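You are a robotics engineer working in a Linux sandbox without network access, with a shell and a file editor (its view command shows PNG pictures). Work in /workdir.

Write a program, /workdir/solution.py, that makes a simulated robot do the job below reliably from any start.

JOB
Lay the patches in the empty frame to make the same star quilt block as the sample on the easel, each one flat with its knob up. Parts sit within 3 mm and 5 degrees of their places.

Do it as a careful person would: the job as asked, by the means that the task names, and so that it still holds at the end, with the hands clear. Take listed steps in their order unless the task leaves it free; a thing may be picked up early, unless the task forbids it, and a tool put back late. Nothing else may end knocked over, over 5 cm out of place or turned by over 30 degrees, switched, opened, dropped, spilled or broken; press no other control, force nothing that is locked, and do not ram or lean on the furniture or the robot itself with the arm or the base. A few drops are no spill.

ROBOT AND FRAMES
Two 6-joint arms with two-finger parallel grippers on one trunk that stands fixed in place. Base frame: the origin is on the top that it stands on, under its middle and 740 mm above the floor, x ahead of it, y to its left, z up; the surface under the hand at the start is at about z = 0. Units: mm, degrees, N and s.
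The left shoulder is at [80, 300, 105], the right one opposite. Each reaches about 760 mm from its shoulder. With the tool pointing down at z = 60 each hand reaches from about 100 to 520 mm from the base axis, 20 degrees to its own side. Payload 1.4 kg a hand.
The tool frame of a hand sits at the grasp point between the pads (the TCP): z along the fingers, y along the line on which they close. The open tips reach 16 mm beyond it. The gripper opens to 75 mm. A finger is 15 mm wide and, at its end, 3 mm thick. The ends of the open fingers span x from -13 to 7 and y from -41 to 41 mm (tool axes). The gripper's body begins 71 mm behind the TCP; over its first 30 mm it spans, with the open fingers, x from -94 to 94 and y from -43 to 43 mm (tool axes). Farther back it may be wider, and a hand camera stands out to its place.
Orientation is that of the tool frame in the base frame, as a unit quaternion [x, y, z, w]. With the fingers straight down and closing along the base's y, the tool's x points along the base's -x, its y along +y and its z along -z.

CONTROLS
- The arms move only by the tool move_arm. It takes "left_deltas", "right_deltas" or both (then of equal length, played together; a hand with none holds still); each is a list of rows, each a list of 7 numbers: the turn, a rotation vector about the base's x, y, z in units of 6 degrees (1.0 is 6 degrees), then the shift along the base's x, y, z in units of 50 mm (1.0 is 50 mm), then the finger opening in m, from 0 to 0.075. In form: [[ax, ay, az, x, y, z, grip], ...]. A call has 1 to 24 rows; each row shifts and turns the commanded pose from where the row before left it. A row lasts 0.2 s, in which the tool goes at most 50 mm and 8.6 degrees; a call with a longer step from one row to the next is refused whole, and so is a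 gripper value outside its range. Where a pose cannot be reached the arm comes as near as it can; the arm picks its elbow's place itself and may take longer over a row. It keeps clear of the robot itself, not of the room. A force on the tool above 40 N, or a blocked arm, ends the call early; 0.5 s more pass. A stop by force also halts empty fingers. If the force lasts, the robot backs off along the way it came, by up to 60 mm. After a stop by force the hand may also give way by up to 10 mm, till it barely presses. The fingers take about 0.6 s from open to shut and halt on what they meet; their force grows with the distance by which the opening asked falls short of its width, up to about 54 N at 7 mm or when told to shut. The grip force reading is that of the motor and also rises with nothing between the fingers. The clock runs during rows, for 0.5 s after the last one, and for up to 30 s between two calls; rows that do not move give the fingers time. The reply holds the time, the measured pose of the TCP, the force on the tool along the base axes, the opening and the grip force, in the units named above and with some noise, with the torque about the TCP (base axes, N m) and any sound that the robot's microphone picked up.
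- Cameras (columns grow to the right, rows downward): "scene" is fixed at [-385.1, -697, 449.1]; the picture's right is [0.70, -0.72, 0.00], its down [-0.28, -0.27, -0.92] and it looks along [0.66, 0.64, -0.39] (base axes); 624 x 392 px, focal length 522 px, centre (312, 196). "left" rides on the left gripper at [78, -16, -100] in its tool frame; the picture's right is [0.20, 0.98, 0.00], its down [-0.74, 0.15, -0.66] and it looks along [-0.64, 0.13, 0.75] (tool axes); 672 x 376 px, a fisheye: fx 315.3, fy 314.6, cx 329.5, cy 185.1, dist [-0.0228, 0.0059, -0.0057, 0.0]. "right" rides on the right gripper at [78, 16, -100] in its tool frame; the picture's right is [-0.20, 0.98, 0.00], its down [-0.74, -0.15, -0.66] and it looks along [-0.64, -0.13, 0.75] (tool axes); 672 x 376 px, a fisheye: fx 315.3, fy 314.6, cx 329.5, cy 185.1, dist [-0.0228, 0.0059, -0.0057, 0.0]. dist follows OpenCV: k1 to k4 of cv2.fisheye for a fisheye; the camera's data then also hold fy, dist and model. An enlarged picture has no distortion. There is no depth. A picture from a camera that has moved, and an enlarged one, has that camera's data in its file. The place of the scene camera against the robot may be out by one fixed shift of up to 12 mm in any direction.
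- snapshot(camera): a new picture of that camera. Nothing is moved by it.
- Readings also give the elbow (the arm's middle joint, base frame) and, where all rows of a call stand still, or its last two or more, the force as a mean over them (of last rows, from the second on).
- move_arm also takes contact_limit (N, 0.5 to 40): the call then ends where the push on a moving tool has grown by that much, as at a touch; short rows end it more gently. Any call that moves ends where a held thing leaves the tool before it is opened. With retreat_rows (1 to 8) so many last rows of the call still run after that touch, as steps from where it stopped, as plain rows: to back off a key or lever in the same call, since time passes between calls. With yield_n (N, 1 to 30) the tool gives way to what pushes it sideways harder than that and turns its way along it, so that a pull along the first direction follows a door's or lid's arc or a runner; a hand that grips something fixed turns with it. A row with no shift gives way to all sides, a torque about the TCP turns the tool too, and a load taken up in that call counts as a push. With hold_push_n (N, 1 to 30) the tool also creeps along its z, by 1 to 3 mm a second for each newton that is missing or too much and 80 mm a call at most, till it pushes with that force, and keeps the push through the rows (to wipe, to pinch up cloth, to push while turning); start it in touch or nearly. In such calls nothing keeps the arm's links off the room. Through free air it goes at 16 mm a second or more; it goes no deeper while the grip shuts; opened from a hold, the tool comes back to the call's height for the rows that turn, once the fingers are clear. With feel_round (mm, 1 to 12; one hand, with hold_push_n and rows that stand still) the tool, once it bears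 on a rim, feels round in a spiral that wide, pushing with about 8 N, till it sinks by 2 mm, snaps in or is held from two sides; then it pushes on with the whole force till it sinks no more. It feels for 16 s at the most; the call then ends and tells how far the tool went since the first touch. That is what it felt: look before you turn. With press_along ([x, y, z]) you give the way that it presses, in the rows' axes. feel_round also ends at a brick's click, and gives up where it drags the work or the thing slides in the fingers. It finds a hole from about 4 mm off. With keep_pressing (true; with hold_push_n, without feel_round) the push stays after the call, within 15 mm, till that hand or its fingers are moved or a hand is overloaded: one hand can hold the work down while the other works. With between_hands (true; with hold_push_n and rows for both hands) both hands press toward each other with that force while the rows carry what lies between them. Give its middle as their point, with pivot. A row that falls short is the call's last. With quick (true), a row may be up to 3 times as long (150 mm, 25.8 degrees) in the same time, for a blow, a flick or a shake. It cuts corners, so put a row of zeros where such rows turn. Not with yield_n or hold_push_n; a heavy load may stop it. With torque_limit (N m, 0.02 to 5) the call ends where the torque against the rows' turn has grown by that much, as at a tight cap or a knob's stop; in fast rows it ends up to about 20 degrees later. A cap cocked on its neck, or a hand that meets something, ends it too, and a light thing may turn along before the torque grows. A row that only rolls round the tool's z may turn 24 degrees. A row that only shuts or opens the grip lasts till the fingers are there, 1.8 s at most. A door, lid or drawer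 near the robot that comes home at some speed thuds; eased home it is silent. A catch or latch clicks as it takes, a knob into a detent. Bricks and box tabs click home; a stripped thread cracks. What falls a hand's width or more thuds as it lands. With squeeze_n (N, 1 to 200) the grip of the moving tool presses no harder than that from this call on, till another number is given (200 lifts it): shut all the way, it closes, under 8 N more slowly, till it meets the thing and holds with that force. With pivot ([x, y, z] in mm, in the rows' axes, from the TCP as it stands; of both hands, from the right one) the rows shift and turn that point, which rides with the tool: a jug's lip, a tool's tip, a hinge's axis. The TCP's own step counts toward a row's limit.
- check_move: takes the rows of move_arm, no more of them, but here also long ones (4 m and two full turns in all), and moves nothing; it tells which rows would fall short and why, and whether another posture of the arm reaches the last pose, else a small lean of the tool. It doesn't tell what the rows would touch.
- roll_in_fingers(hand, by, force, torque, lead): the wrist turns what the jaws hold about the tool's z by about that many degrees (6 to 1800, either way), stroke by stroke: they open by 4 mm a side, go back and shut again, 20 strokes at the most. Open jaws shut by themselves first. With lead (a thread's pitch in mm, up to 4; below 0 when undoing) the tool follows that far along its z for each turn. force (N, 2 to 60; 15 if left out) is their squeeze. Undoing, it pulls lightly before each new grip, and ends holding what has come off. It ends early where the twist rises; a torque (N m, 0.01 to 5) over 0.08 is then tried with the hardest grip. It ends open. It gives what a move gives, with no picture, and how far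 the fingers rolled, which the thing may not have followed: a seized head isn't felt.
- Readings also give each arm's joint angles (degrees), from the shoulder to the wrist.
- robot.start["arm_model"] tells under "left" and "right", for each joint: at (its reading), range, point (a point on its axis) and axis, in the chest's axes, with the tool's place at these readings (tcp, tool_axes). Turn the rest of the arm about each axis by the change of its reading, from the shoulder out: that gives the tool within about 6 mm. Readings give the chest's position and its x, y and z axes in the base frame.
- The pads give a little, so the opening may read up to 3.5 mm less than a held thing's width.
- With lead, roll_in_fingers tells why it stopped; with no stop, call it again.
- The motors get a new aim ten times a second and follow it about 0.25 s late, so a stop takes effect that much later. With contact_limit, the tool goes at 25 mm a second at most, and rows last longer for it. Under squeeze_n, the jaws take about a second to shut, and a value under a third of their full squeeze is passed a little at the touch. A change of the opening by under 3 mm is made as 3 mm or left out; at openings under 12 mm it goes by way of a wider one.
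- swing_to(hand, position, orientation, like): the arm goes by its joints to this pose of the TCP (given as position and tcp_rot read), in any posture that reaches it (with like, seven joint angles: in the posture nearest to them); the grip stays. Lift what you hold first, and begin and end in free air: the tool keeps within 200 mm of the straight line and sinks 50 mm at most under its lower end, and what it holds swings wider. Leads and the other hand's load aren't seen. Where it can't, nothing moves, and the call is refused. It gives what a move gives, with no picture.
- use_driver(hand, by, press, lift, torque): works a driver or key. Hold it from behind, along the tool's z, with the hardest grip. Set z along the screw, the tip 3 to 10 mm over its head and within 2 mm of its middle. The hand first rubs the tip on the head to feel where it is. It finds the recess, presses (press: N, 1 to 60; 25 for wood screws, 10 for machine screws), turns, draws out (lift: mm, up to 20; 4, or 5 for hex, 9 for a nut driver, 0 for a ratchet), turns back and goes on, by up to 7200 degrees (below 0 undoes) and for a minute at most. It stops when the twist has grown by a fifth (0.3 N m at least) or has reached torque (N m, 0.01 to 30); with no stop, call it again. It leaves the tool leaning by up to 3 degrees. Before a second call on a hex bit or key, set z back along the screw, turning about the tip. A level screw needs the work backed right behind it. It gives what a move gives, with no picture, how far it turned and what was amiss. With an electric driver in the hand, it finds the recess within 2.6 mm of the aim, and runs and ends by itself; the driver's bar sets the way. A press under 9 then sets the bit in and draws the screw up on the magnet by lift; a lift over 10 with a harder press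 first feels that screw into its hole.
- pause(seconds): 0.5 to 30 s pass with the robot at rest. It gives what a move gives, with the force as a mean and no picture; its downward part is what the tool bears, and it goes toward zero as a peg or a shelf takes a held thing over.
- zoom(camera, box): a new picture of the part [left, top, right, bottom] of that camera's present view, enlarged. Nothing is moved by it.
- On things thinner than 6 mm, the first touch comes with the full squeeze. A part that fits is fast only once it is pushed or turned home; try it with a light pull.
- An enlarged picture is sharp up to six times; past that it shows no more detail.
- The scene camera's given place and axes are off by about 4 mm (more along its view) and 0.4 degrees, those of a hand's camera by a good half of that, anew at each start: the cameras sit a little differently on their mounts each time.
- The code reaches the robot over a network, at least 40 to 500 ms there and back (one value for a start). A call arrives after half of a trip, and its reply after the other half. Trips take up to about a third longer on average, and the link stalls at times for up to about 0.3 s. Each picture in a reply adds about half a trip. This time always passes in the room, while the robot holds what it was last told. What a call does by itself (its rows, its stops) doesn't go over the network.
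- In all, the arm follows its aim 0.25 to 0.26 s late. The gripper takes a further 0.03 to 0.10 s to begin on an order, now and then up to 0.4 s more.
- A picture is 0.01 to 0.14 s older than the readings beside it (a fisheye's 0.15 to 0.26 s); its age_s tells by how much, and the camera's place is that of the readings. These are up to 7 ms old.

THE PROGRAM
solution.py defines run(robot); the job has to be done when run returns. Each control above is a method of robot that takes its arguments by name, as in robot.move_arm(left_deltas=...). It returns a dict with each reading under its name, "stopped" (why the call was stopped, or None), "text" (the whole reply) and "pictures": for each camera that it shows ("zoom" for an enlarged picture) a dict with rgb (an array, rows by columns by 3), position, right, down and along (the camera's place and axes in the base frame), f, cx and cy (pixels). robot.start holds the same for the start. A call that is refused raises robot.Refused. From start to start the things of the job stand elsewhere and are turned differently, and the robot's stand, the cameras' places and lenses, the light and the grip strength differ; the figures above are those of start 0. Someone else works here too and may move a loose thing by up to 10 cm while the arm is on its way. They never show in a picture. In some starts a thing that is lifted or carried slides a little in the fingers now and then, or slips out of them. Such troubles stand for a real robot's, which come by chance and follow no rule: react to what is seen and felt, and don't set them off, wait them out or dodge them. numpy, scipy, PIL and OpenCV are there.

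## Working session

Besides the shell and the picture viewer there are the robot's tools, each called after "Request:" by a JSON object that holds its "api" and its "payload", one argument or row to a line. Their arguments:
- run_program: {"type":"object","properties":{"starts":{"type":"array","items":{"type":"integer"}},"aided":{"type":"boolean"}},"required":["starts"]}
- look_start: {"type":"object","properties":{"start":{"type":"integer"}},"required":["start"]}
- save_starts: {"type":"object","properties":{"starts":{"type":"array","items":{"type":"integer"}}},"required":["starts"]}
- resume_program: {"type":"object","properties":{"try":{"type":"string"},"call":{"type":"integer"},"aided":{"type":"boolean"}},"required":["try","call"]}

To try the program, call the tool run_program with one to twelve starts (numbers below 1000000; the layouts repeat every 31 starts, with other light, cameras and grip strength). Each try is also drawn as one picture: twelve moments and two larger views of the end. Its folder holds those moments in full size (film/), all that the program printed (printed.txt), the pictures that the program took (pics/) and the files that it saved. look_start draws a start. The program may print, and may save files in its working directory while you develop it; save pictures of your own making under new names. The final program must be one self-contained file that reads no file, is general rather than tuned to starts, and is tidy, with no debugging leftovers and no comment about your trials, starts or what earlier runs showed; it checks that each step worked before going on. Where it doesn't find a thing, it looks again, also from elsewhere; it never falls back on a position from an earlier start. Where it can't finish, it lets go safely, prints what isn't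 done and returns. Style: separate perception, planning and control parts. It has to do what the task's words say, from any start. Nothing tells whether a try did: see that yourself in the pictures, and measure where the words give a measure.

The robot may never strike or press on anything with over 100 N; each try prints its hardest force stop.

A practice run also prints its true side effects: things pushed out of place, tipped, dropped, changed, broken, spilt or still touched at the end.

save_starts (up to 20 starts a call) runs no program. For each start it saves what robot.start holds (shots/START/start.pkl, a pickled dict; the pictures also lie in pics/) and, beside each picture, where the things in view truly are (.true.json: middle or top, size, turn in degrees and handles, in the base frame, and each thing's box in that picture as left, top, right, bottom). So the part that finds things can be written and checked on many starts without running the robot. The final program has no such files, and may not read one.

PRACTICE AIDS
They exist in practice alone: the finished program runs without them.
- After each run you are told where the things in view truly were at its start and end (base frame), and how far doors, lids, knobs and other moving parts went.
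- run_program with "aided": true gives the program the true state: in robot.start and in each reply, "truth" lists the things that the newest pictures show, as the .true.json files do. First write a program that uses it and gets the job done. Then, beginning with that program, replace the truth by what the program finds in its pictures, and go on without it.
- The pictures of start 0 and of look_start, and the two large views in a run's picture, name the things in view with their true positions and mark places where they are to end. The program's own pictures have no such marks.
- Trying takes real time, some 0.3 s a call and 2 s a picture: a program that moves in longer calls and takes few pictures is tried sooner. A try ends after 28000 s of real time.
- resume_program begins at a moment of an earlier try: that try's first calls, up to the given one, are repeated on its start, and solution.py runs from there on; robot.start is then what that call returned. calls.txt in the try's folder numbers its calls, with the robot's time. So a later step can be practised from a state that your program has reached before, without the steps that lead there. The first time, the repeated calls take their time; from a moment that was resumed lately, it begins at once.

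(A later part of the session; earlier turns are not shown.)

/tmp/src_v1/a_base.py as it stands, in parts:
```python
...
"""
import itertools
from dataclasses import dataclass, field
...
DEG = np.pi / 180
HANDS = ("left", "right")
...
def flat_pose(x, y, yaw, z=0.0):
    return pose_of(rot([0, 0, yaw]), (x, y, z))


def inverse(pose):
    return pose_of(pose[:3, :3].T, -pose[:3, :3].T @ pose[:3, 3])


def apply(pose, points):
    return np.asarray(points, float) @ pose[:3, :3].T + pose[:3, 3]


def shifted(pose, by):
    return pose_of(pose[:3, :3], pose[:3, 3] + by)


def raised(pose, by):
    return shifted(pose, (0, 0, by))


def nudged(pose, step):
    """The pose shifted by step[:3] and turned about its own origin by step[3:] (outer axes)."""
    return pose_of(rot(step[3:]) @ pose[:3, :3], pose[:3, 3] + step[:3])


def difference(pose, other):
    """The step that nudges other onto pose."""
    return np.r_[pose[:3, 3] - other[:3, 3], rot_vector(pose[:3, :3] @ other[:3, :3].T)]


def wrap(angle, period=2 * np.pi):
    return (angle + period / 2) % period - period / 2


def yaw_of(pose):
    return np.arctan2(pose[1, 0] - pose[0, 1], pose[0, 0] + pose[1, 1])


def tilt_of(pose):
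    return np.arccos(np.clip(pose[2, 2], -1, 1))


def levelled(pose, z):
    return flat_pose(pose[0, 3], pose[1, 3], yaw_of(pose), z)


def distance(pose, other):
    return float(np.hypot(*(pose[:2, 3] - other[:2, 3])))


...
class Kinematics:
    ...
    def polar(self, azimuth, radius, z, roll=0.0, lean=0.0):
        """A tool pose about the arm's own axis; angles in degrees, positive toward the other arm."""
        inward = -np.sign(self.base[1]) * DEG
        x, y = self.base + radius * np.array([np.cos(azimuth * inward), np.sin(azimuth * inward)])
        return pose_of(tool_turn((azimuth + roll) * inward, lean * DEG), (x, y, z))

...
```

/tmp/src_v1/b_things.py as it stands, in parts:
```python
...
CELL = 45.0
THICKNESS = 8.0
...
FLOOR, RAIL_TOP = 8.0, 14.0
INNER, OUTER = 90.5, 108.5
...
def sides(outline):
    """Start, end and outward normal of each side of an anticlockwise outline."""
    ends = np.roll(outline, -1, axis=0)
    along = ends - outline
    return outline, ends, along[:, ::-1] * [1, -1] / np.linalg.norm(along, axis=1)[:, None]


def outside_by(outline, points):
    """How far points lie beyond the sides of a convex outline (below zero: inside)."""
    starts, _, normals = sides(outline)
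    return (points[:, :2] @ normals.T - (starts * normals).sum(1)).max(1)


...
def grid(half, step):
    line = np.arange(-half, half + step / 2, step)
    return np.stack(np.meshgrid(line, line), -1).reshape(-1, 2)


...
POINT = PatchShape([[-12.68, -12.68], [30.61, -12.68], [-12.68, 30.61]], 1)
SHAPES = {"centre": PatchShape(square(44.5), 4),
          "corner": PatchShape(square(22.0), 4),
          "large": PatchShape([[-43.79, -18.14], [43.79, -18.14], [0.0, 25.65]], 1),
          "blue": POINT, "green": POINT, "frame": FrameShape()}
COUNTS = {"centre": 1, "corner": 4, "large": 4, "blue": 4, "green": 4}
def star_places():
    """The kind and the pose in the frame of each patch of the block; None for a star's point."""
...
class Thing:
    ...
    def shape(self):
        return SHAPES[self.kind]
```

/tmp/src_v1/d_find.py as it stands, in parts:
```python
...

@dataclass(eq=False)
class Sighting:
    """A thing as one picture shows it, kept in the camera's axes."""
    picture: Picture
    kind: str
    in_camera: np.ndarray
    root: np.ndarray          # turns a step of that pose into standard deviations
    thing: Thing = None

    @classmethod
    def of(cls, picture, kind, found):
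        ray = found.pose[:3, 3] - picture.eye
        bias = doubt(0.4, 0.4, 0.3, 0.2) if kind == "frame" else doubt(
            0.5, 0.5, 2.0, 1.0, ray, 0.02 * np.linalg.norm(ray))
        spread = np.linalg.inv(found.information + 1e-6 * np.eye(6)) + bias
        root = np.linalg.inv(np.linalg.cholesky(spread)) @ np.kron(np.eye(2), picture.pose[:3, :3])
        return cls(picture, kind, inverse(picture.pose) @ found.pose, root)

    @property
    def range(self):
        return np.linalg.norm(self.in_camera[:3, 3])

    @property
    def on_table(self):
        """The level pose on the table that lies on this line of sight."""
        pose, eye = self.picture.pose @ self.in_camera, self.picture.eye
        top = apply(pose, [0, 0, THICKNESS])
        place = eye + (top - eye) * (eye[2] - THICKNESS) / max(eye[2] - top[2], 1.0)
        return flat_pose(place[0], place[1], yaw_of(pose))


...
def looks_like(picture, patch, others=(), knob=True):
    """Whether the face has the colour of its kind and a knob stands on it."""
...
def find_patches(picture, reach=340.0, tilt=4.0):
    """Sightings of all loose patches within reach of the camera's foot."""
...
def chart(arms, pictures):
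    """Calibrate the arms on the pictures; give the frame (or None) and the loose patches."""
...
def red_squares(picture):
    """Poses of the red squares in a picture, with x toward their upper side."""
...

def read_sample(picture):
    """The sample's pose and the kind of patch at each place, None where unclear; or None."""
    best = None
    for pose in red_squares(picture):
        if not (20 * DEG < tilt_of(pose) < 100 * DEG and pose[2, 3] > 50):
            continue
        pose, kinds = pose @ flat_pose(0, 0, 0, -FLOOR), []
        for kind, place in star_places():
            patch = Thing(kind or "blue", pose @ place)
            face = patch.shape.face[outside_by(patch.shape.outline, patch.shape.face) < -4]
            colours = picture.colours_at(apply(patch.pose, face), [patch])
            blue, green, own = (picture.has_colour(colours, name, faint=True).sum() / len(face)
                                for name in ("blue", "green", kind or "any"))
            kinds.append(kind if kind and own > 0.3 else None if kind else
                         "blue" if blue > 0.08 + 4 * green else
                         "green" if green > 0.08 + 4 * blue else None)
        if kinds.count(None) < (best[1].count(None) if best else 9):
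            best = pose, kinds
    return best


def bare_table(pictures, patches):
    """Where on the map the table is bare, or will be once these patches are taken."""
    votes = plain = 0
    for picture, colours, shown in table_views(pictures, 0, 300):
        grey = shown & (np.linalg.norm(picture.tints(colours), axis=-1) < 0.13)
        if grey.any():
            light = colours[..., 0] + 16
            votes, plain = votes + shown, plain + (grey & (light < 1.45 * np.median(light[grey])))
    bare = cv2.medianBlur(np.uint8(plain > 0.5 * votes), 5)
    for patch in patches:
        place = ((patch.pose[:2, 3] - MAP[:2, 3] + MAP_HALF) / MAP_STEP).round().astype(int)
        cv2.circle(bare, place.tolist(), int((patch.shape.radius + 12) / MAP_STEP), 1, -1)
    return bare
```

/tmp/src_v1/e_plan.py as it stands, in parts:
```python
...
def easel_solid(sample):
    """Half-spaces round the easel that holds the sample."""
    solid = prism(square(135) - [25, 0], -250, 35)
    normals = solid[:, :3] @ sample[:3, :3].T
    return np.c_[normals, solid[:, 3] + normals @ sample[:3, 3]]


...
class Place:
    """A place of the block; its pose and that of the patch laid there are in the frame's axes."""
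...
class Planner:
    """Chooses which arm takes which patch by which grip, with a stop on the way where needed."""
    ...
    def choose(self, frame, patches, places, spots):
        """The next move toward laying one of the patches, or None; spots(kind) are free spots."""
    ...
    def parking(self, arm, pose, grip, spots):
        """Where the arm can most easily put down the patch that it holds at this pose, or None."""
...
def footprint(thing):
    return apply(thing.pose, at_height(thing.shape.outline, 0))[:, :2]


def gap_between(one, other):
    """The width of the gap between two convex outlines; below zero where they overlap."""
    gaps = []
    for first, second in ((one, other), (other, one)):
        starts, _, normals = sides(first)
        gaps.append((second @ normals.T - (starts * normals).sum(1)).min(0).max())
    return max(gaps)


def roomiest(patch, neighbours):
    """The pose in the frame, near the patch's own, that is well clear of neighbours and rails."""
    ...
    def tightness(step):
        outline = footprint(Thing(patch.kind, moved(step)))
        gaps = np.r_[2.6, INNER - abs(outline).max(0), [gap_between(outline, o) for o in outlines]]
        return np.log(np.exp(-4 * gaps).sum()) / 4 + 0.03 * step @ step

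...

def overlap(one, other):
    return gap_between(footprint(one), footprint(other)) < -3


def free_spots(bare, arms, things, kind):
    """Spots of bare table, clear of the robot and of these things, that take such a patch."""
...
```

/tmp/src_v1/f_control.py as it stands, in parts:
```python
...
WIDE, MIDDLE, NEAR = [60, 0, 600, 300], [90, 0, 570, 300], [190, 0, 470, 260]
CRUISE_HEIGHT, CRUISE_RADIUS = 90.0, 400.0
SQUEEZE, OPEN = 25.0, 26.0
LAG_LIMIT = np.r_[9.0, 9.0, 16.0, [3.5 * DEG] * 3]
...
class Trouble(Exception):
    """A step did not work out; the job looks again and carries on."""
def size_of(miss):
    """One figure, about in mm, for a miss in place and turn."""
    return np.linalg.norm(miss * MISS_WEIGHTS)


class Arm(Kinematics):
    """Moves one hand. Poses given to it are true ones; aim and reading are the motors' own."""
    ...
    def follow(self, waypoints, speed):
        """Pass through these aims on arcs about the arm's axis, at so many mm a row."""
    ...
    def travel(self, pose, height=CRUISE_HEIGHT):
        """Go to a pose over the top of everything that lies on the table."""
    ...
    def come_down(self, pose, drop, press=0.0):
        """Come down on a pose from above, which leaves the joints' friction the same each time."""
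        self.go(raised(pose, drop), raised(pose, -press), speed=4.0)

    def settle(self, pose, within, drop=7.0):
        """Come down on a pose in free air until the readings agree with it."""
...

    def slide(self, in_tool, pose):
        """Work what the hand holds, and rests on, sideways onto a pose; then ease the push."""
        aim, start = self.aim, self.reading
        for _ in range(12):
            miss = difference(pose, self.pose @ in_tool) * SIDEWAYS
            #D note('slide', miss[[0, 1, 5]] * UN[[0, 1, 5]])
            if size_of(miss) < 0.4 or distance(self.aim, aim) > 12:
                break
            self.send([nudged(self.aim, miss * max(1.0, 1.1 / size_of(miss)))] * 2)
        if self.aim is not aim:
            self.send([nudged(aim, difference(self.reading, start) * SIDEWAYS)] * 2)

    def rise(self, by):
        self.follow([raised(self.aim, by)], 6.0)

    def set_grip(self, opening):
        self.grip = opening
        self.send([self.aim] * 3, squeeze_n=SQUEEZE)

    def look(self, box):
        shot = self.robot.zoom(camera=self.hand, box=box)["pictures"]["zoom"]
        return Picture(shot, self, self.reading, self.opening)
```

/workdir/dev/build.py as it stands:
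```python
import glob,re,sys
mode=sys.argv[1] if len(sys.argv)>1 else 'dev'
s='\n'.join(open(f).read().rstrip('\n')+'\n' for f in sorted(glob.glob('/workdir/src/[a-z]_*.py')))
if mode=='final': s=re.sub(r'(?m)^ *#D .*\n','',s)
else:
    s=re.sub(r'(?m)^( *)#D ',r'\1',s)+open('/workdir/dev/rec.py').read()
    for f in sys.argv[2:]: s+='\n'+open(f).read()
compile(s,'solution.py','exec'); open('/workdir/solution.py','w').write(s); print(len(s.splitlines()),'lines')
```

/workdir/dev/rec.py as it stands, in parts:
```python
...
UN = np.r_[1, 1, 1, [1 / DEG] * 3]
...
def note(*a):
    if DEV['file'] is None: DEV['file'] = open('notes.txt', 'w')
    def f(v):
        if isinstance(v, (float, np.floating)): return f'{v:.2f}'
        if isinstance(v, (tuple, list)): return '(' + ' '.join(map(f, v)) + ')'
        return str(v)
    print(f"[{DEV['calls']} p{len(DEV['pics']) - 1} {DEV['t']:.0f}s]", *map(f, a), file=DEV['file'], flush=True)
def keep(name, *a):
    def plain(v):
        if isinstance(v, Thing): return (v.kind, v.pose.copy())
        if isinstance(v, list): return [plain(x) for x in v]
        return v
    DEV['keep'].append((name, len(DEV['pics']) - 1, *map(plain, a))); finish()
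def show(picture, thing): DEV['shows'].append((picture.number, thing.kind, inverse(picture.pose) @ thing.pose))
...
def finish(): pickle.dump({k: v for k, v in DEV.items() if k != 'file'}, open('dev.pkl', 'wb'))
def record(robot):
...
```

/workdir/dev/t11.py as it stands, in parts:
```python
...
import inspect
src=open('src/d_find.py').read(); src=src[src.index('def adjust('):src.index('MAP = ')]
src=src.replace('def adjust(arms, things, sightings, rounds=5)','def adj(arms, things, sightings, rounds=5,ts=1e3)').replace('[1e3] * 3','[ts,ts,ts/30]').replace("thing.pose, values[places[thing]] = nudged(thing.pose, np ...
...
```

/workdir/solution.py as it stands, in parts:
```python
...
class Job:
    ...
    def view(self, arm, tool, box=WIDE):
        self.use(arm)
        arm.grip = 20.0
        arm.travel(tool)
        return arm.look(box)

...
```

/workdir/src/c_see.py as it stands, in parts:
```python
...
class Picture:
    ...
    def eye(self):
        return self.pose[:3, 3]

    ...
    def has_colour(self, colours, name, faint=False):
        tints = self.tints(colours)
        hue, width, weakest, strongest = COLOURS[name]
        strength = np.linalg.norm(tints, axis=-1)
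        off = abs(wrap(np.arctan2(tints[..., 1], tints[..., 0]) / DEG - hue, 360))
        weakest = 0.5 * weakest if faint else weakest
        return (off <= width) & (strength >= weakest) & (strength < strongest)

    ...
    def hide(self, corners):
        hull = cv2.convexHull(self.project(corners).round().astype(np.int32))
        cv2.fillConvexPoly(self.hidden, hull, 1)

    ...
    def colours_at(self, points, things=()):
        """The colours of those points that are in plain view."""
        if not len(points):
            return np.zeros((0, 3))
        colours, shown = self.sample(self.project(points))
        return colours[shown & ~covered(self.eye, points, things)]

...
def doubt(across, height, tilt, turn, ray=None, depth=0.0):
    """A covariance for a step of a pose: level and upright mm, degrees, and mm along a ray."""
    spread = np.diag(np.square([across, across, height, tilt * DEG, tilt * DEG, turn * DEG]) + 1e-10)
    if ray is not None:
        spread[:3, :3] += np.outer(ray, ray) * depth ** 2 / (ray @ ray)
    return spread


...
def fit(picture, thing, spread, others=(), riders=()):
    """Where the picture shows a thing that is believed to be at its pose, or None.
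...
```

View /workdir/start0/pics/000_scene.png

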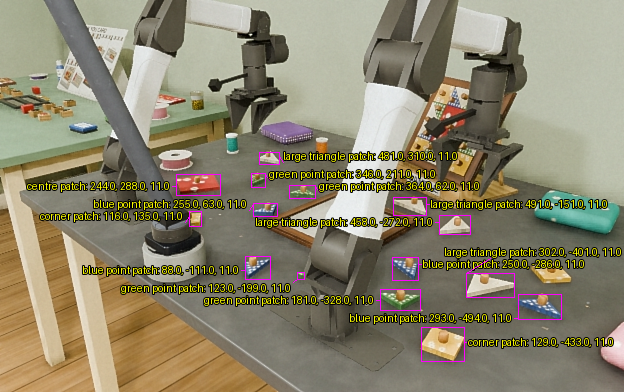

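```bash
cd /workdir && rm -rf /tmp/src_v2 && cp -r src /tmp/src_v2 && python3 - <<'EOF'
import re
def sub(path, old, new, count=1):
    s=open(path).read()
    assert old in s, (path, old[:60])
    open(path,'w').write(s.replace(old,new,count))
sub('src/a_base.py','(x, y, z))\n\n\n\n    def eased','(x, y, z))\n\n    def eased')
# planning
s=open('src/e_plan.py').read()
a=s.index('    @property\n    def spread_by'); b=s.index('@dataclass(eq=False)\nclass Move')
s=s[:a]+'''    @property
    def outward(self):
        """Toward the rails that its patch is laid against, which leaves room for the inner ones."""
        return np.r_[np.sign(self.pose[:2, 3]) * (abs(self.pose[:2, 3]) > 1.4 * CELL), 0]

    def is_off(self, shift, turn):
        """Whether its patch is more than so many mm or degrees from where it belongs."""
        twist = wrap(yaw_of(self.laid) - yaw_of(self.pose), SHAPES[self.kind].period)
        return distance(self.laid, self.pose) > shift or abs(twist) > turn * DEG


'''+s[b:]
s=s.replace('gaps = np.r_[2.6, INNER','gaps = np.r_[2.0, INNER')
open('src/e_plan.py','w').write(s)
# control
s=open('src/f_control.py').read()
a=s.index('    def slide'); b=s.index('    def rise')
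s=s[:a]+'''    def set_down(self, drop, push):
        """Go down till what is held rests; just before, bear sideways by the push and then ease it."""
        low, end = raised(self.aim, 3 - drop), raised(self.aim, -2 - drop)
        way = [low, shifted(low, push), shifted(end, push)] if push.any() else []
        self.follow([*way, shifted(end, 0.45 * push)], 3.0)

'''+s[b:]
s=s.replace('SQUEEZE, OPEN = 25.0, 26.0','SQUEEZE, OPEN = 38.0, 26.0')
open('src/f_control.py','w').write(s)
# sample reading
s=open('src/d_find.py').read()
a=s.index('def read_sample'); b=s.index('def bare_table')
s=s[:a]+'''def read_sample(picture):
    """The sample's pose, and how blue (1) or green (-1) each of its places looks; or None."""
    best, most = None, 7
    for pose in red_squares(picture):
        if not (20 * DEG < tilt_of(pose) < 100 * DEG and pose[2, 3] > 50):
            continue
        pose, votes, agreeing = pose @ flat_pose(0, 0, 0, -FLOOR), [], 0
        for kind, place in star_places():
            patch = Thing(kind or "blue", pose @ place)
            face = patch.shape.face[outside_by(patch.shape.outline, patch.shape.face) < -4]
            colours = picture.colours_at(apply(patch.pose, face), [patch])
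            blue, green, own = (picture.has_colour(colours, name, faint=True).sum() / len(face)
                                for name in ("blue", "green", kind or "any"))
            votes.append(int(blue > 0.08 + 4 * green) - int(green > 0.08 + 4 * blue))
            agreeing += own > 0.3 if kind else abs(votes[-1])
        if agreeing > most:
            best, most = (pose, np.array(votes)), agreeing
    return best


'''+s[b:]
open('src/d_find.py','w').write(s)
EOF
cat > src/g_job.py <<'EOF'

# ======================================================================================
# The job
# ======================================================================================

# Viewpoints about an arm's own axis: azimuth, radius, height, roll and lean.
SURVEY = [(0, 300, 130, 0, 0), (-15, 370, 120, -70, 0), (-35, 360, 170, 0, 20),
          (-65, 260, 130, -60, 0), (-30, 190, 125, 0, 0), (30, 190, 125, 0, 0),
          (65, 230, 130, 75, 0), (42, 340, 165, 0, 18), (25, 340, 120, 70, 0),
          (5, 330, 190, 0, 22)]
SECOND_SURVEY = [(-20, 380, 130, -20, 15), (-50, 360, 120, 0, 8), (0, 200, 140, 80, 0),
                 (55, 300, 140, -30, 0), (30, 370, 130, 0, 10), (0, 300, 130, -45, 0)]
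SAMPLE_LOOKS = [(azimuth, 400, 215, 0, 58) for azimuth in (-30, -10, 10, 25, 40)]
PARKED = (-50, 210, 130, 0, 0)
# Spots at which to look for a missing patch: radius, then azimuths.
SEARCH_RINGS = {530: (-42, -20, 2, 25), 360: (-70, -35, 0, 35), 190: (-100, -45, 10, 65, 115)}
STAGES = (("corner",), ("large",), ("centre",), ("blue", "green"))
HOVER = THICKNESS + 3.0


class Held:
    """A patch in the fingers, kept in the axes of the hand's camera."""

    def __init__(self, arm, patch, picture):
        self.arm, self.kind = arm, patch.kind
        self.in_camera, self.in_tool = inverse(picture.pose) @ patch.pose, None
        self.update(picture, spread=doubt(2.0, 1.5, 1.5, 4.0))

    def tool_for(self, pose):
        return pose @ inverse(self.in_tool)

    def update(self, picture, others=(), spread=doubt(0.5, 0.5, 0.7, 1.0)):
        """Measure the patch anew, in case it has slid; gives it as a thing."""
        patch = Thing(self.kind, picture.pose @ self.in_camera)
        found = fit(picture, patch, spread, others)
        if not found or found.support < 0.8:
            wider = fit(picture, patch, doubt(2.5, 2.5, 6.0, 8.0), others)
            if wider and (not found or wider.support > found.support + 0.1):
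                found = wider
        #D note('inhand', found and (difference(found.pose, patch.pose) * UN, found.support, found.shown)); found and show(picture, Thing(self.kind, found.pose))
        if not self.arm.holds or not found or found.support < 0.5:
            raise Trouble(f"the {self.kind} patch is not seen in the hand")
        self.in_camera = inverse(picture.pose) @ found.pose
        self.in_tool = inverse(picture.tool) @ found.pose
        return Thing(self.kind, found.pose)


class Job:
    def __init__(self, robot):
        self.arms = [Arm(robot, hand) for hand in HANDS]
        self.planner = Planner(self.arms)
        self.frame, self.loose, self.places, self.bare = None, [], [], None
        self.busy, self.held = None, None
        self.last_seen = None          # where a patch that has gone missing was last
        self.inspected = False

    def use(self, arm):
        """Let one arm work, with the other out of its way."""
        if self.busy not in (None, arm):
            self.busy.travel(self.busy.polar(*PARKED))
        self.busy = arm

    def pictures(self, views, box=WIDE):
        """Pictures from these arms' poses; a pose that is not reached is left out."""
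        for arm, tool in views:
            self.use(arm)
            arm.grip = 20.0
            try:
                arm.travel(tool)
            except Trouble:
                continue
            yield arm.look(box)

    def laid(self, frame_pose, but=None):
        return [Thing(place.kind, frame_pose @ place.laid) for place in self.places
                if place.laid is not None and place is not but]

    def missing(self):
        known = [patch.kind for patch in self.loose + self.laid(self.frame.pose)]
        return [kind for kind, count in COUNTS.items() if known.count(kind) < count]

    # ---- looking round ----

    def survey(self):
        pictures = []
        for viewpoints in (SURVEY, SECOND_SURVEY):
            pictures += self.pictures((arm, arm.polar(*at)) for arm in self.arms for at in viewpoints)
            self.frame, self.loose = chart(self.arms, pictures)
            #D note('chart', len(self.loose), self.frame and self.frame.pose[:2, 3], [a.errors[:6] / DEG for a in self.arms]); keep('chart', self.frame, self.loose, [a.errors for a in self.arms], [p.pose for p in pictures])
            if self.frame:
                break
        else:
            raise Trouble("the empty frame was not found")
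        self.frame.pose = flat_pose(*self.frame.pose[:2, 3], wrap(yaw_of(self.frame.pose), np.pi / 2))
        self.bare = bare_table(pictures, self.loose)

    def study_sample(self):
        """Read which colour each point of the star has."""
        views = [(arm, arm.polar(*at)) for arm in self.arms for at in SAMPLE_LOOKS]
        views.sort(key=lambda view: abs(apply(view[1], [0, 0, 230])[1] - self.frame.pose[1, 3]))
        votes = 0
        for picture in self.pictures(views, AHEAD):
            seen = read_sample(picture)
            #D note('sample', (), seen and (seen[0][:3, 3], seen[0][:3, 2], ''.join('?bg'[v] for v, (k, _) in zip(seen[1], star_places()) if not k)))
            if seen:
                votes = votes + seen[1]
                places = [Place(kind or {1: "blue", -1: "green"}.get(np.sign(vote)), pose)
                          for vote, (kind, pose) in zip(votes, star_places())]
                if Counter(place.kind for place in places) == COUNTS:
                    self.places = places
                    self.planner.solids.append(easel_solid(seen[0]))
                    return
        raise Trouble("the sample could not be read")

    def search(self):
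        """Look for missing patches, first where one was last seen and then all over the table."""
        spots = [(arm.polar(azimuth, radius, 0)[:2, 3], 1) for radius, azimuths in SEARCH_RINGS.items()
                 for arm in self.arms for azimuth in azimuths]
        if self.last_seen is not None:
            spots.sort(key=lambda spot: np.linalg.norm(spot[0] - self.last_seen))
            spots.insert(0, (self.last_seen, 3))
        self.last_seen = None
        views = (view for spot, count in spots for view in self.planner.views(spot, count, 100))
        for picture in self.pictures(views):
            for sighting in find_patches(picture, tilt=1.0):
                self.add_loose(Thing(sighting.kind, sighting.on_table))
            #D note('search', self.missing())
            if not self.missing():
                return
        #D raise SystemExit

    def add_loose(self, patch):
        known = any(distance(patch.pose, other.pose) < 22 for other in self.loose)
        if patch.kind in self.missing() and not known and not overlap(patch, self.frame):
            self.loose.append(patch)

    def sight_frame(self, picture, guess=None, but=None):
        """The frame's pose as this picture shows it; the pale and bright patches in it help."""
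        pose = self.frame.pose if guess is None else guess
        spread = doubt(2.5, 2.5, 0.6, 0.7) if guess is None else doubt(0.8, 0.8, 0.25, 0.25)
        laid = self.laid(pose, but)
        found = fit(picture, Thing("frame", pose), spread, [p for p in laid if p.shape is POINT],
                    [p for p in laid if p.shape is not POINT])
        #D note('frame', found and (difference(found.pose, self.frame.pose) * UN, found.support, found.shown))
        if not found or found.support < 0.6:
            raise Trouble("the frame is not where it was")
        #D show(picture, Thing('frame', found.pose))
        return found.pose

    def measure(self, picture, frame, place):
        """The fit, in the frame's axes, of a laid patch of which the picture shows enough; or None."""
        patch = Thing(place.kind, frame @ place.laid)
        found = fit(picture, patch, doubt(1.0, 0.3, 0.2, 1.5), self.laid(frame, place))
        if not found or found.shown < 0.5:
            return None
        #D show(picture, Thing(place.kind, found.pose))
        found.pose = levelled(inverse(frame) @ found.pose, FLOOR)
        return found

    def inspect(self):
        """Measure all laid patches from several sides; those that are off count as loose again."""
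        seen = {place: [] for place in self.places if place.laid is not None}
        for picture in self.pictures(self.planner.views(self.frame.pose[:2, 3], 4, 110)):
            frame = self.sight_frame(picture)
            for place, fits in seen.items():
                if found := self.measure(picture, frame, place):
                    fits.append(found)
        for place, fits in seen.items():
            steps = [difference(found.pose, place.laid) for found in fits if found.support > 0.6]
            #D note('inspect', place.kind, (difference(place.laid, place.pose) * UN)[:2], [((difference(f.pose, place.laid) * UN)[[0, 1, 5]], f.support) for f in fits])
            if steps:
                place.laid = nudged(place.laid, np.median([*steps, np.zeros(6)], 0))
        self.inspected = True
        #D note('BLOCK', [(difference(p.laid, p.pose) * UN)[:2] for p in seen]); keep('block', [(p.kind, p.pose, p.laid) for p in self.places])
        for place in seen:
            if place.tries < 3 and place.is_off(2.5, 4.0):
                #D note('OFF', place.kind, difference(place.laid, place.pose) * UN)
                self.loose.append(Thing(place.kind, self.frame.pose @ place.laid))
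                place.laid = None
                return

    # ---- taking and carrying ----

    def locate(self, arm, patch):
        """The pose of a patch, from a close look by the hand that is over it."""
        if overlap(patch, self.frame):
            picture = arm.look(MIDDLE)
            frame = self.sight_frame(picture)
            patch = Thing(patch.kind, frame @ inverse(self.frame.pose) @ patch.pose)
            found, least = fit(picture, patch, doubt(1.0, 0.5, 0.5, 2.0), self.laid(frame)), 0.4
        else:
            picture = arm.look(NEAR)
            found, least = fit(picture, patch, doubt(3.5, 2.0, 0.8, 4.0)), 0.7
        #D note('pick', found and (difference(found.pose, patch.pose) * UN, found.support, found.shown))
        if not found or found.support < least or not looks_like(picture, Thing(patch.kind, found.pose)):
            raise Trouble(f"the {patch.kind} patch is not where it was")
        #D show(picture, Thing(patch.kind, found.pose))
        return levelled(found.pose, found.pose[2, 3])

    def take(self, move):
        """Grip the patch by its knob, lift it and measure it in the hand."""
        arm, patch = move.arm, move.patch
        self.use(arm)
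        arm.grip = OPEN
        arm.travel(raised(patch.pose @ move.grip, 24))
        self.loose.remove(patch)
        self.last_seen = patch.pose[:2, 3]
        pose = self.locate(arm, patch)
        arm.settle(raised(pose @ move.grip, 16), 2.0)
        arm.come_down(pose @ move.grip, 16)
        in_hand = inverse(arm.pose) @ pose
        if (inverse(pose) @ arm.pose)[2, 3] > move.grip[2, 3] + 6:
            raise Trouble("the fingers do not get down beside the knob")
        arm.set_grip(0.0)
        if not arm.holds:
            raise Trouble("the fingers missed the knob")
        arm.rise(14)
        picture = arm.look(NEAR)
        self.held = Held(arm, Thing(patch.kind, picture.tool @ in_hand), picture)

    def let_go(self):
        arm, self.held, self.last_seen = self.busy, None, None
        arm.set_grip(OPEN - 3)
        arm.rise(26)

    def set_aside(self, pose):
        held, arm = self.held, self.held.arm
        arm.travel(held.tool_for(raised(pose, 16)))
        held.update(arm.look(NEAR))
        arm.settle(held.tool_for(raised(pose, 12)), 2.5)
        arm.come_down(held.tool_for(pose), 12, press=2.5)
        self.loose.append(Thing(held.kind, levelled(arm.pose @ held.in_tool, 0)))
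        self.let_go()

    # ---- laying ----

    def glance(self, guess=None):
        """The frame's pose, and the held patch in the frame's axes."""
        picture = self.held.arm.look(MIDDLE)
        patch = self.held.update(picture, () if guess is None else self.laid(guess))
        picture.hide(apply(patch.pose, np.vstack([patch.shape.corners, patch.shape.knob])))
        frame = self.sight_frame(picture, guess)
        return frame, inverse(frame) @ patch.pose

    def line_up(self, pose, frame):
        """Bring the held patch to a pose in free air over the frame; gives what glance gives."""
        for _ in range(3):
            self.held.arm.settle(self.held.tool_for(frame @ pose), 0.7)
            frame, now = self.glance(frame)
            #D note('hover', difference(pose, now) * UN)
            if size_of(difference(pose, now)) < 0.9:
                break
        return frame, now

    def seat(self, place, goal):
        """Lower the held patch till it rests on the floor at its place; gives what glance gives."""
        arm, outward = self.held.arm, place.outward
        entry = roomiest(Thing(place.kind, goal), self.laid(np.eye(4)))
        target = shifted(goal, 0.9 * outward) if outward.any() else entry
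        #D note('entry', difference(entry, goal) * UN, min([9] + [gap_between(footprint(Thing(place.kind, entry)), footprint(o)) for o in self.laid(np.eye(4))]))
        arm.travel(self.held.tool_for(self.frame.pose @ raised(entry, 26)))
        frame, now = self.glance()
        allowed, over = 1.5 if SHAPES[place.kind] is POINT else 1.0, entry
        for attempt in range(8):
            frame, above = self.line_up(raised(over, HOVER), frame)
            arm.set_down(above[2, 3] - FLOOR, frame[:3, :3] @ outward * (7 + min(attempt, 3)))
            frame, now = self.glance(frame)
            miss = difference(target, now)
            #D note('down', -miss * UN)
            if now[2, 3] > FLOOR + 3.3 or tilt_of(now) > 3.5 * DEG:
                # It rests on a neighbour or a rail, and tips away from that.
                tipped = (now - above)[:2, 2]
                over = shifted(over, np.r_[0.7 * tipped / max(np.linalg.norm(tipped), 3 * DEG), 0])
            elif np.hypot(*miss[:2]) < allowed and abs(miss[5]) < 2 * DEG:
                return frame, now
            else:
                over = shifted(over, 0.4 * miss[:3] * [1, 1, 0] * (outward == 0))
                allowed = min(allowed + 0.25, 2.0)
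            arm.rise(14)
        raise Trouble(f"the {place.kind} patch does not go in")

    def lay(self, place, goal):
        """Seat the held patch, let go of it, and measure it and its neighbours."""
        arm, self.inspected = self.held.arm, False
        frame, now = self.seat(place, goal)
        place.laid, place.tries = levelled(now, FLOOR), place.tries + 1
        self.let_go()
        picture = arm.look(MIDDLE)
        frame = self.sight_frame(picture, frame, place)
        for other in self.places:
            if other.laid is not None and SHAPES[other.kind] is not POINT:
                found = self.measure(picture, frame, other)
                #D other is place and note('laid', found and (difference(found.pose, shifted(goal, 0.9 * place.outward)) * UN, found.support, found.shown))
                if found and found.support > (0.6 if other is place else 0.85):
                    other.laid = found.pose

    # ---- the order of work ----

    def spots(self, kind):
        return free_spots(self.bare, self.arms, [self.frame, *self.loose], kind)

    def next_move(self):
        """Clear the frame of loose patches first, then lay the others stage by stage."""
        free = [place for place in self.places if place.laid is None]
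        stages = [kinds for kinds in STAGES if any(patch.kind in kinds for patch in self.loose)]
        strays = [patch for patch in self.loose if overlap(patch, self.frame)]
        for kinds in stages:
            for patches in [[stray] for stray in strays] or [[p for p in self.loose if p.kind in kinds]]:
                places = [place for place in free if place.kind in kinds and not any(
                    overlap(stray, Thing(place.kind, self.frame.pose @ place.pose))
                    for stray in strays if stray not in patches)]
                if move := self.planner.choose(self.frame, patches, places, self.spots):
                    return move
        return None

    def step(self):
        """Do the next thing; gives False when nothing is left that can be done."""
        if self.missing():
            self.search()
        move = self.next_move()
        if move is None:
            if self.inspected:
                return False
            self.inspect()
            return True
        #D note('MOVE', move.patch.kind, move.arm.hand, move.cost, move.patch.pose[:2, 3], move.goal[:2, 3], 'lay' if move.place else 'relay', 'lean', np.arcsin(-move.grip[2, 0]) / DEG)
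        self.take(move)
        if move.place:
            self.lay(move.place, move.goal)
        else:
            self.set_aside(move.goal)
        return True

    def recover(self):
        """After a trouble: put down what is held, and get the empty hand clear."""
        arm, held = self.busy, self.held
        if held and arm.holds:
            arm.rise(14)
            pose = self.planner.parking(arm, arm.pose, inverse(held.in_tool), self.spots(held.kind))
            self.set_aside(pose)
            return
        if held:
            self.held, self.last_seen = None, arm.pose[:2, 3]
        arm.set_grip(OPEN)
        arm.rise(30)

    def work(self):
        self.survey()
        self.study_sample()
        troubles = 0
        while troubles < 4:
            try:
                if not self.step():
                    break
            except Trouble as trouble:
                #D note('TROUBLE', trouble)
                troubles += 1
                self.recover()
        self.use(None)


def run(robot):
    #D robot = record(robot)
    job = Job(robot)
    try:
        job.work()
    except Trouble as trouble:
        print("Not done:", trouble)
    #D except SystemExit: pass
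    #D finish(); print('laid', sum(p.laid is not None for p in job.places), 'worst', max([0] + [round(distance(p.laid, p.pose), 1) for p in job.places if p.laid is not None]))
EOF
sed -i 's/^import itertools$/import itertools\nfrom collections import Counter/' src/a_base.py
sed -i 's/^WIDE, MIDDLE, NEAR = .*/&\nAHEAD = [140, 0, 520, 220]/' src/f_control.py
python3 dev/build.py && python3 - <<'EOF'
exec(open('/workdir/dev/lib.py').read())
P=[Place(k or 'blue',p) for k,p in star_places()]
laid=[]
for kinds in STAGES:
    for p in P:
        if p.kind in kinds:
            e=roomiest(Thing(p.kind,p.pose),laid); t=shifted(p.pose,.9*p.outward) if p.outward.any() else e
            print(p.kind,p.pose[:2,3],p.outward,difference(e,p.pose)[[0,1,5]]*[1,1,57],round(min([9]+[gap_between(footprint(Thing(p.kind,e)),footprint(o)) for o in laid]),2)); laid.append(Thing(p.kind,t))
EOF
timeout 500 python3 dev/t10.py 14 13 4
```

```text
1698 lines
corner [67.5 67.5] [1. 1. 0.] [-1.57 -1.54 -0.  ] 9
corner [-67.5  67.5] [-1.  1.  0.] [ 1.52 -1.56  0.  ] 9
corner [-67.5 -67.5] [-1. -1.  0.] [1.58 1.56 0.  ] 9
corner [ 67.5 -67.5] [ 1. -1.  0.] [-1.56  1.52  0.  ] 9
large [71.36  0.  ] [1. 0. 0.] [-1.54  0.    0.  ] 2.61
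large [ 0.   71.36] [0. 1. 0.] [-0.01 -1.56  0.  ] 2.6
large [-71.36   0.  ] [-1.  0.  0.] [ 1.53 -0.    0.  ] 2.61
large [ -0.   -71.36] [-0. -1.  0.] [0.01 1.53 0.  ] 2.6
centre [0. 0.] [0. 0. 0.] [ 0.   -0.    0.91] 2.1
blue [ 58.18 -31.82] [ 0. -0.  0.] [ 0.67 -0.32 -0.  ] 0.97
blue [58.18 31.82] [0. 0. 0.] [0.22 0.2  0.26] 1.37
blue [31.82 58.18] [0. 0. 0.] [0.33 0.69 0.  ] 0.99
blue [-31.82  58.18] [-0.  0.  0.] [-0.19  0.22  0.25] 1.37
blue [-58.18  31.82] [-0.  0.  0.] [-0.69  0.33  0.  ] 0.98
blue [-58.18 -31.82] [-0. -0.  0.] [-0.22 -0.19  0.26] 1.37
blue [-31.82 -58.18] [-0. -0.  0.] [-0.32 -0.69  0.  ] 0.98
blue [ 31.82 -58.18] [ 0. -0.  0.] [ 0.08 -0.18  0.32] 1.36
start 14 17 24 s frame (array([ 301.28, -207.98]), np.float64(-1.2), array([-8.72, -7.98,  0.  , -1.17]))
   [ 1.69  0.16  0.14 -1.44  0.59  1.21  0.03  0.02  0.02  0.13] [1.48 0.86 0.89] [-0.07  0.04 -0.09]
   [-0.24 -0.21  0.95  1.62  1.86 -2.65  0.2  -0.01  0.08  0.27] [-1.65  0.36  0.17] [0.29 0.12 0.16]
   [('gr', 1, -5, -2), ('gr', -2, -5, -2), ('co', -4, -7, -1), ('la', 1, -8, -2), ('co', -11, -8, -1), ('bl', -12, -5, -1), ('gr', -12, -10, -1), ('bl', -6, -3, -1), ('la', -15, -8, -2), ('bl', -10, -4, -1), ('co', -3, -9, -1), ('la', -12, -11, -1), ('ce', -6, -14, -1), ('co', -14, -13, -2), ('la', -15, -12, -1), ('bl', -16, -10, -1), ('gr', -17, -9, 1)]
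start 13 16 27 s frame (array([307.34,   2.67]), np.float64(-0.2), None)
   [ 0.58 -0.43  0.53 -0.31  1.5  -1.79  0.36 -0.02  0.05  0.2 ] [ 1.02 -0.71 -0.52] [ 0.09 -0.06 -0.08]
   [-0.55 -0.21  0.4   0.35 -1.78  2.17  0.12 -0.    0.05  0.18] [-0.84  0.46  0.34] [-0.17 -0.16 -0.04]
   [('co', -2, 4, 0), ('gr', -1, 3, 0), ('bl', -3, 3, 0), ('co', -1, 3, 0), ('co', -3, 2, -1), ('ce', -3, 3, 0), ('gr', -2, 3, 0), ('gr', -3, 2, 0), ('bl', -2, 3, 0), ('bl', -3, 2, 0), ('la', -5, 2, 0), ('bl', -3, 4, 0), ('gr', -5, 2, 0), ('co', -3, 3, 0), ('la', -3, 2, -1), ('la', -3, 2, 0)]
start 4 17 25 s frame (array([310.12, -92.24]), np.float64(1.8), None)
   [-1.45 -0.04  0.93  1.71 -0.06 -1.81  0.14  0.01  0.09  0.36] [-0.06  2.07  1.71] [-0.23 -0.13 -0.09]
   [ 1.28 -0.57  0.25 -1.73 -1.78 -2.77  0.36 -0.03  0.03  0.09] [-0.34 -0.28  0.15] [0.17 0.09 0.04]
   [('gr', -4, 7, 1), ('bl', 5, 8, 2), ('co', 4, 10, 1), ('gr', -7, 7, 2), ('co', -14, 10, 2), ('la', 7, 12, 1), ('la', 8, 3, 2), ('ce', -7, 12, 2), ('bl', -10, 5, 1), ('bl', 11, 10, 2), ('la', -11, 13, 2), ('gr', 9, 15, 1), ('la', 1, 13, 1), ('gr', 11, 2, 1), ('co', 1, 0, 1), ('co', -4, 16, 2), ('bl', -7, 17, 2)]
```

```bash
cd /workdir && python3 - <<'EOF'
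s=open('src/e_plan.py').read()
a=s.index('def gap_between'); b=s.index('def overlap')
s=s[:a]+'''def gap_between(one, other, shifts=np.zeros(2)):
    """The gap between two convex outlines, the first shifted; below zero where they overlap."""
    gaps = []
    for first, second, sign in ((one, other, -1), (other, one, 1)):
        starts, _, normals = sides(first)
        apart = (second @ normals.T - (starts * normals).sum(1)).min(0)
        gaps.append((apart + sign * shifts @ normals.T).max(-1))
    return np.maximum(*gaps)


def roomiest(patch, neighbours):
    """The pose in the frame, near the patch's own, that is well clear of neighbours and rails."""
    outline, shifts = footprint(patch), grid(2.0, 0.1)
    gaps = [gap_between(outline, footprint(other), shifts) for other in neighbours]
    gaps += list(INNER - abs(outline + shifts[:, None]).max(1).T)
    tightness = (np.maximum(2.4 - np.array(gaps), 0) ** 3).sum(0) + 0.1 * (shifts ** 2).sum(1)
    return shifted(patch.pose, np.r_[shifts[tightness.argmin()], 0])


'''+s[b:]
open('src/e_plan.py','w').write(s)
EOF
sed -i '/^from scipy.optimize import/d' src/a_base.py; grep -n "least_squares\|linear_sum\|minimize\|field" src/*.py
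python3 dev/build.py && python3 - <<'EOF'
exec(open('/workdir/dev/lib.py').read())
P=[Place(k or 'blue',p) for k,p in star_places()]
laid=[]
for kinds in STAGES:
    for i,p in enumerate(P):
        if p.kind in kinds:
            e=roomiest(Thing(p.kind,p.pose),laid); t=shifted(p.pose,.9*p.outward) if p.outward.any() else e
            if i<5: print(p.kind,p.pose[:2,3],p.outward,difference(e,p.pose)[[0,1,5]]*[1,1,57],round(min([9]+[gap_between(footprint(Thing(p.kind,e)),footprint(o)) for o in laid]),2))
            laid.append(Thing(p.kind,t))
EOF
```

```text
src/a_base.py:11:from dataclasses import dataclass, field
1690 lines
corner [67.5 67.5] [1. 1. 0.] [-1.1 -1.1  0. ] 9
large [71.36  0.  ] [1. 0. 0.] [-1.1  0.   0. ] 2.61
centre [0. 0.] [0. 0. 0.] [0.2 0.  0. ] 1.9
blue [ 58.18 -31.82] [ 0. -0.  0.] [ 0.3 -0.2  0. ] 1.1
blue [58.18 31.82] [0. 0. 0.] [0.4 0.3 0. ] 1.2
```

```bash
cd /workdir && sed -i 's/(np.maximum(2.4 - np.array(gaps), 0) \*\* 3).sum(0) + 0.1 \*/(np.maximum(2.0 - np.array(gaps), 0) ** 3).sum(0) + 0.05 */' src/e_plan.py && sed -i 's/entry = roomiest(Thing(place.kind, goal), self.laid(np.eye(4)))/entry = roomiest(Thing(place.kind, shifted(goal, -1.3 * outward)), self.laid(np.eye(4)))/' src/g_job.py && sed -i 's/import dataclass, field/import dataclass/' src/a_base.py && python3 dev/build.py
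```

```text
1690 lines
```

Request:
{"api": "run_program", "payload": {
  "starts": [14,13,16,0],
  "aided": true
}}

```text
start 14: the program ran to its end; ended at 521 s after 283 calls; force stops 0; side effects: qb right1 is still touched; picture: runs/017_start14/film.png
truly, at the start (base frame, mm): centre patch middle [538.0, -59.0, 11.0], turned -170.0 degrees; blue point patch middle [320.0, -511.0, 11.0], turned 160.0 degrees; blue point patch middle [164.0, -356.0, 11.0], turned -58.0 degrees; green point patch middle [207.0, -633.0, 11.0], turned 154.0 degrees; green point patch middle [381.0, -392.0, 11.0], turned 167.0 degrees; large triangle patch middle [319.0, 244.0, 11.0], turned 92.0 degrees; large triangle patch middle [221.0, -492.0, 11.0], turned -27.0 degrees; large triangle patch middle [493.0, -529.0, 11.0], turned 175.0 degrees; large triangle patch middle [468.0, -324.0, 11.0], turned -73.0 degrees; corner patch middle [288.0, -352.0, 11.0], turned -79.0 degrees; corner patch middle [291.0, -3.0, 11.0], turned 138.0 degrees; corner patch middle [388.0, 55.0, 11.0], turned -165.0 degrees; corner patch middle [553.0, -458.0, 11.0], turned 16.0 degrees; thread spool middle [460.0, 330.0, 25.0], turned -90.0 degrees; ribbon reel middle [290.0, 350.0, 14.0], turned -90.0 degrees; empty frame middle [310.0, -200.0, 7.0], turned -90.0 degrees
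truly, at the end (base frame, mm): centre patch middle [310.0, -199.0, 19.0], turned -180.0 degrees; blue point patch middle [134.0, -58.0, 11.0], turned -23.0 degrees; blue point patch middle [320.0, -511.0, 11.0], turned 160.0 degrees; blue point patch middle [164.0, -356.0, 11.0], turned -58.0 degrees; green point patch middle [207.0, -633.0, 11.0], turned 154.0 degrees; green point patch middle [475.0, -232.0, 25.0], turned -3.0 degrees; green point patch middle [215.0, 198.0, 11.0], turned -46.0 degrees; large triangle patch middle [309.0, -269.0, 19.0], turned 180.0 degrees; large triangle patch middle [378.0, -200.0, 19.0], turned -89.0 degrees; large triangle patch middle [242.0, -200.0, 19.0], turned 90.0 degrees; large triangle patch middle [310.0, -132.0, 19.0], turned 0.0 degrees; corner patch middle [242.0, -132.0, 19.0], turned 0.0 degrees; corner patch middle [378.0, -132.0, 19.0], turned 90.0 degrees; corner patch middle [242.0, -268.0, 19.0], turned 0.0 degrees; corner patch middle [378.0, -268.0, 19.0], turned -90.0 degrees; sample block middle [667.0, -274.0, 119.0], turned -87.0 degrees
Not done: the green patch is not seen in the hand
laid 9 worst 1.4

start 13: the program ran to its end; ended at 309 s after 107 calls; force stops 0; side effects: none; picture: runs/017_start13/film.png
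truly, at the start (base frame, mm): centre patch middle [457.0, 190.0, 11.0], turned -153.0 degrees; blue point patch middle [357.0, 340.0, 11.0], turned 50.0 degrees; blue point patch middle [272.0, -385.0, 11.0], turned 179.0 degrees; blue point patch middle [258.0, -153.0, 11.0], turned -28.0 degrees; green point patch middle [354.0, -355.0, 11.0], turned 164.0 degrees; green point patch middle [223.0, 429.0, 11.0], turned -118.0 degrees; green point patch middle [447.0, 315.0, 11.0], turned -127.0 degrees; green point patch middle [548.0, -287.0, 11.0], turned -86.0 degrees; large triangle patch middle [536.0, 357.0, 11.0], turned -85.0 degrees; large triangle patch middle [420.0, -244.0, 11.0], turned 150.0 degrees; large triangle patch middle [526.0, -374.0, 11.0], turned 11.0 degrees; large triangle patch middle [474.0, -61.0, 11.0], turned 82.0 degrees; corner patch middle [403.0, -156.0, 11.0], turned -83.0 degrees; corner patch middle [254.0, 188.0, 11.0], turned -149.0 degrees; corner patch middle [406.0, 430.0, 11.0], turned 179.0 degrees; corner patch middle [143.0, -159.0, 11.0], turned 108.0 degrees
truly, at the end (base frame, mm): centre patch middle [457.0, 190.0, 11.0], turned -153.0 degrees; blue point patch middle [357.0, 340.0, 11.0], turned 50.0 degrees; blue point patch middle [135.0, -47.0, 11.0], turned 151.0 degrees; blue point patch middle [258.0, -153.0, 11.0], turned -28.0 degrees; green point patch middle [354.0, -355.0, 11.0], turned 164.0 degrees; green point patch middle [223.0, 429.0, 11.0], turned -118.0 degrees; green point patch middle [447.0, 315.0, 11.0], turned -127.0 degrees; green point patch middle [548.0, -287.0, 11.0], turned -86.0 degrees; large triangle patch middle [536.0, 357.0, 11.0], turned -85.0 degrees; large triangle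 patch middle [420.0, -244.0, 11.0], turned 150.0 degrees; large triangle patch middle [526.0, -374.0, 11.0], turned 11.0 degrees; large triangle patch middle [474.0, -61.0, 11.0], turned 82.0 degrees; corner patch middle [403.0, -156.0, 11.0], turned -83.0 degrees; corner patch middle [254.0, 188.0, 11.0], turned -149.0 degrees; corner patch middle [406.0, 430.0, 11.0], turned 179.0 degrees; corner patch middle [143.0, -159.0, 11.0], turned 108.0 degrees
laid 0 worst 0

start 16: the program ran to its end; ended at 801 s after 406 calls; force stops 0; side effects: qb left1 is still touched; picture: runs/017_start16/film.png
truly, at the start (base frame, mm): centre patch middle [504.0, 109.0, 11.0], turned -85.0 degrees; blue point patch middle [498.0, -9.0, 11.0], turned -5.0 degrees; blue point patch middle [294.0, -342.0, 11.0], turned -28.0 degrees; blue point patch middle [491.0, 215.0, 11.0], turned -101.0 degrees; blue point patch middle [381.0, -251.0, 11.0], turned 179.0 degrees; green point patch middle [156.0, -307.0, 11.0], turned 14.0 degrees; green point patch middle [363.0, 118.0, 11.0], turned 93.0 degrees; green point patch middle [182.0, 219.0, 11.0], turned -85.0 degrees; green point patch middle [165.0, -230.0, 11.0], turned 37.0 degrees; large triangle patch middle [472.0, 339.0, 11.0], turned 147.0 degrees; large triangle patch middle [176.0, -405.0, 11.0], turned 0.0 degrees; large triangle patch middle [385.0, -369.0, 11.0], turned -94.0 degrees; large triangle patch middle [498.0, -110.0, 11.0], turned 85.0 degrees; corner patch middle [485.0, -440.0, 11.0], turned -60.0 degrees; corner patch middle [272.0, 110.0, 11.0], turned -26.0 degrees; corner patch middle [112.0, 162.0, 11.0], turned -45.0 degrees
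truly, at the end (base frame, mm): centre patch middle [310.0, -52.0, 19.0], turned -90.0 degrees; blue point patch middle [498.0, -9.0, 11.0], turned -5.0 degrees; blue point patch middle [301.0, 122.0, 18.0], turned -48.0 degrees; blue point patch middle [377.0, -27.0, 19.0], turned -90.0 degrees; blue point patch middle [381.0, -251.0, 11.0], turned 179.0 degrees; green point patch middle [156.0, -307.0, 11.0], turned 14.0 degrees; green point patch middle [333.0, 16.0, 19.0], turned 0.0 degrees; green point patch middle [243.0, -28.0, 19.0], turned 90.0 degrees; green point patch middle [165.0, -230.0, 11.0], turned 37.0 degrees; large triangle patch middle [311.0, 19.0, 19.0], turned 0.0 degrees; large triangle patch middle [242.0, -52.0, 19.0], turned 90.0 degrees; large triangle patch middle [379.0, -49.0, 19.0], turned -90.0 degrees; large triangle patch middle [311.0, -119.0, 19.0], turned 180.0 degrees; corner patch middle [242.0, -118.0, 19.0], turned 90.0 degrees; corner patch middle [242.0, 18.0, 19.0], turned 0.0 degrees; corner patch middle [378.0, 18.0, 19.0], turned 0.0 degrees
Not done: the blue patch is not seen in the hand
laid 12 worst 2.2

start 0: the program ran to its end; ended at 974 s after 487 calls; force stops 0; side effects: none; picture: runs/017_start0/film.png
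truly, at the start (base frame, mm): centre patch middle [244.0, 288.0, 11.0], turned -117.0 degrees; blue point patch middle [88.0, -111.0, 11.0], turned -122.0 degrees; blue point patch middle [293.0, -494.0, 11.0], turned 140.0 degrees; blue point patch middle [255.0, 63.0, 11.0], turned 38.0 degrees; blue point patch middle [250.0, -286.0, 11.0], turned 117.0 degrees; green point patch middle [123.0, -199.0, 11.0], turned 55.0 degrees; green point patch middle [346.0, 211.0, 11.0], turned 9.0 degrees; green point patch middle [364.0, 62.0, 11.0], turned 74.0 degrees; green point patch middle [181.0, -328.0, 11.0], turned -97.0 degrees; large triangle patch middle [481.0, 310.0, 11.0], turned -118.0 degrees; large triangle patch middle [458.0, -272.0, 11.0], turned 8.0 degrees; large triangle patch middle [302.0, -401.0, 11.0], turned 152.0 degrees; large triangle patch middle [491.0, -151.0, 11.0], turned 86.0 degrees; corner patch middle [129.0, -433.0, 11.0], turned 12.0 degrees; corner patch middle [116.0, 135.0, 11.0], turned 141.0 degrees; corner patch middle [605.0, 74.0, 11.0], turned 30.0 degrees
truly, at the end (base frame, mm): centre patch middle [310.0, -100.0, 19.0], turned 180.0 degrees; blue point patch middle [333.0, -167.0, 19.0], turned -180.0 degrees; blue point patch middle [286.0, -34.0, 19.0], turned 0.0 degrees; green point patch middle [123.0, -199.0, 11.0], turned 55.0 degrees; green point patch middle [243.0, -76.0, 19.0], turned 90.0 degrees; green point patch middle [333.0, -33.0, 19.0], turned 0.0 degrees; green point patch middle [181.0, -328.0, 11.0], turned -97.0 degrees; large triangle patch middle [308.0, -32.0, 19.0], turned -1.0 degrees; large triangle patch middle [378.0, -101.0, 19.0], turned -90.0 degrees; large triangle patch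 middle [309.0, -168.0, 19.0], turned -180.0 degrees; large triangle patch middle [241.0, -99.0, 19.0], turned 90.0 degrees; corner patch middle [242.0, -168.0, 19.0], turned -180.0 degrees; corner patch middle [242.0, -32.0, 19.0], turned 180.0 degrees; corner patch middle [378.0, -168.0, 19.0], turned -90.0 degrees; ribbon reel middle [290.0, 450.0, 14.0], turned -90.0 degrees; fabric bundle middle [300.0, -650.0, 18.0], turned -6.0 degrees
laid 15 worst 1.9
```

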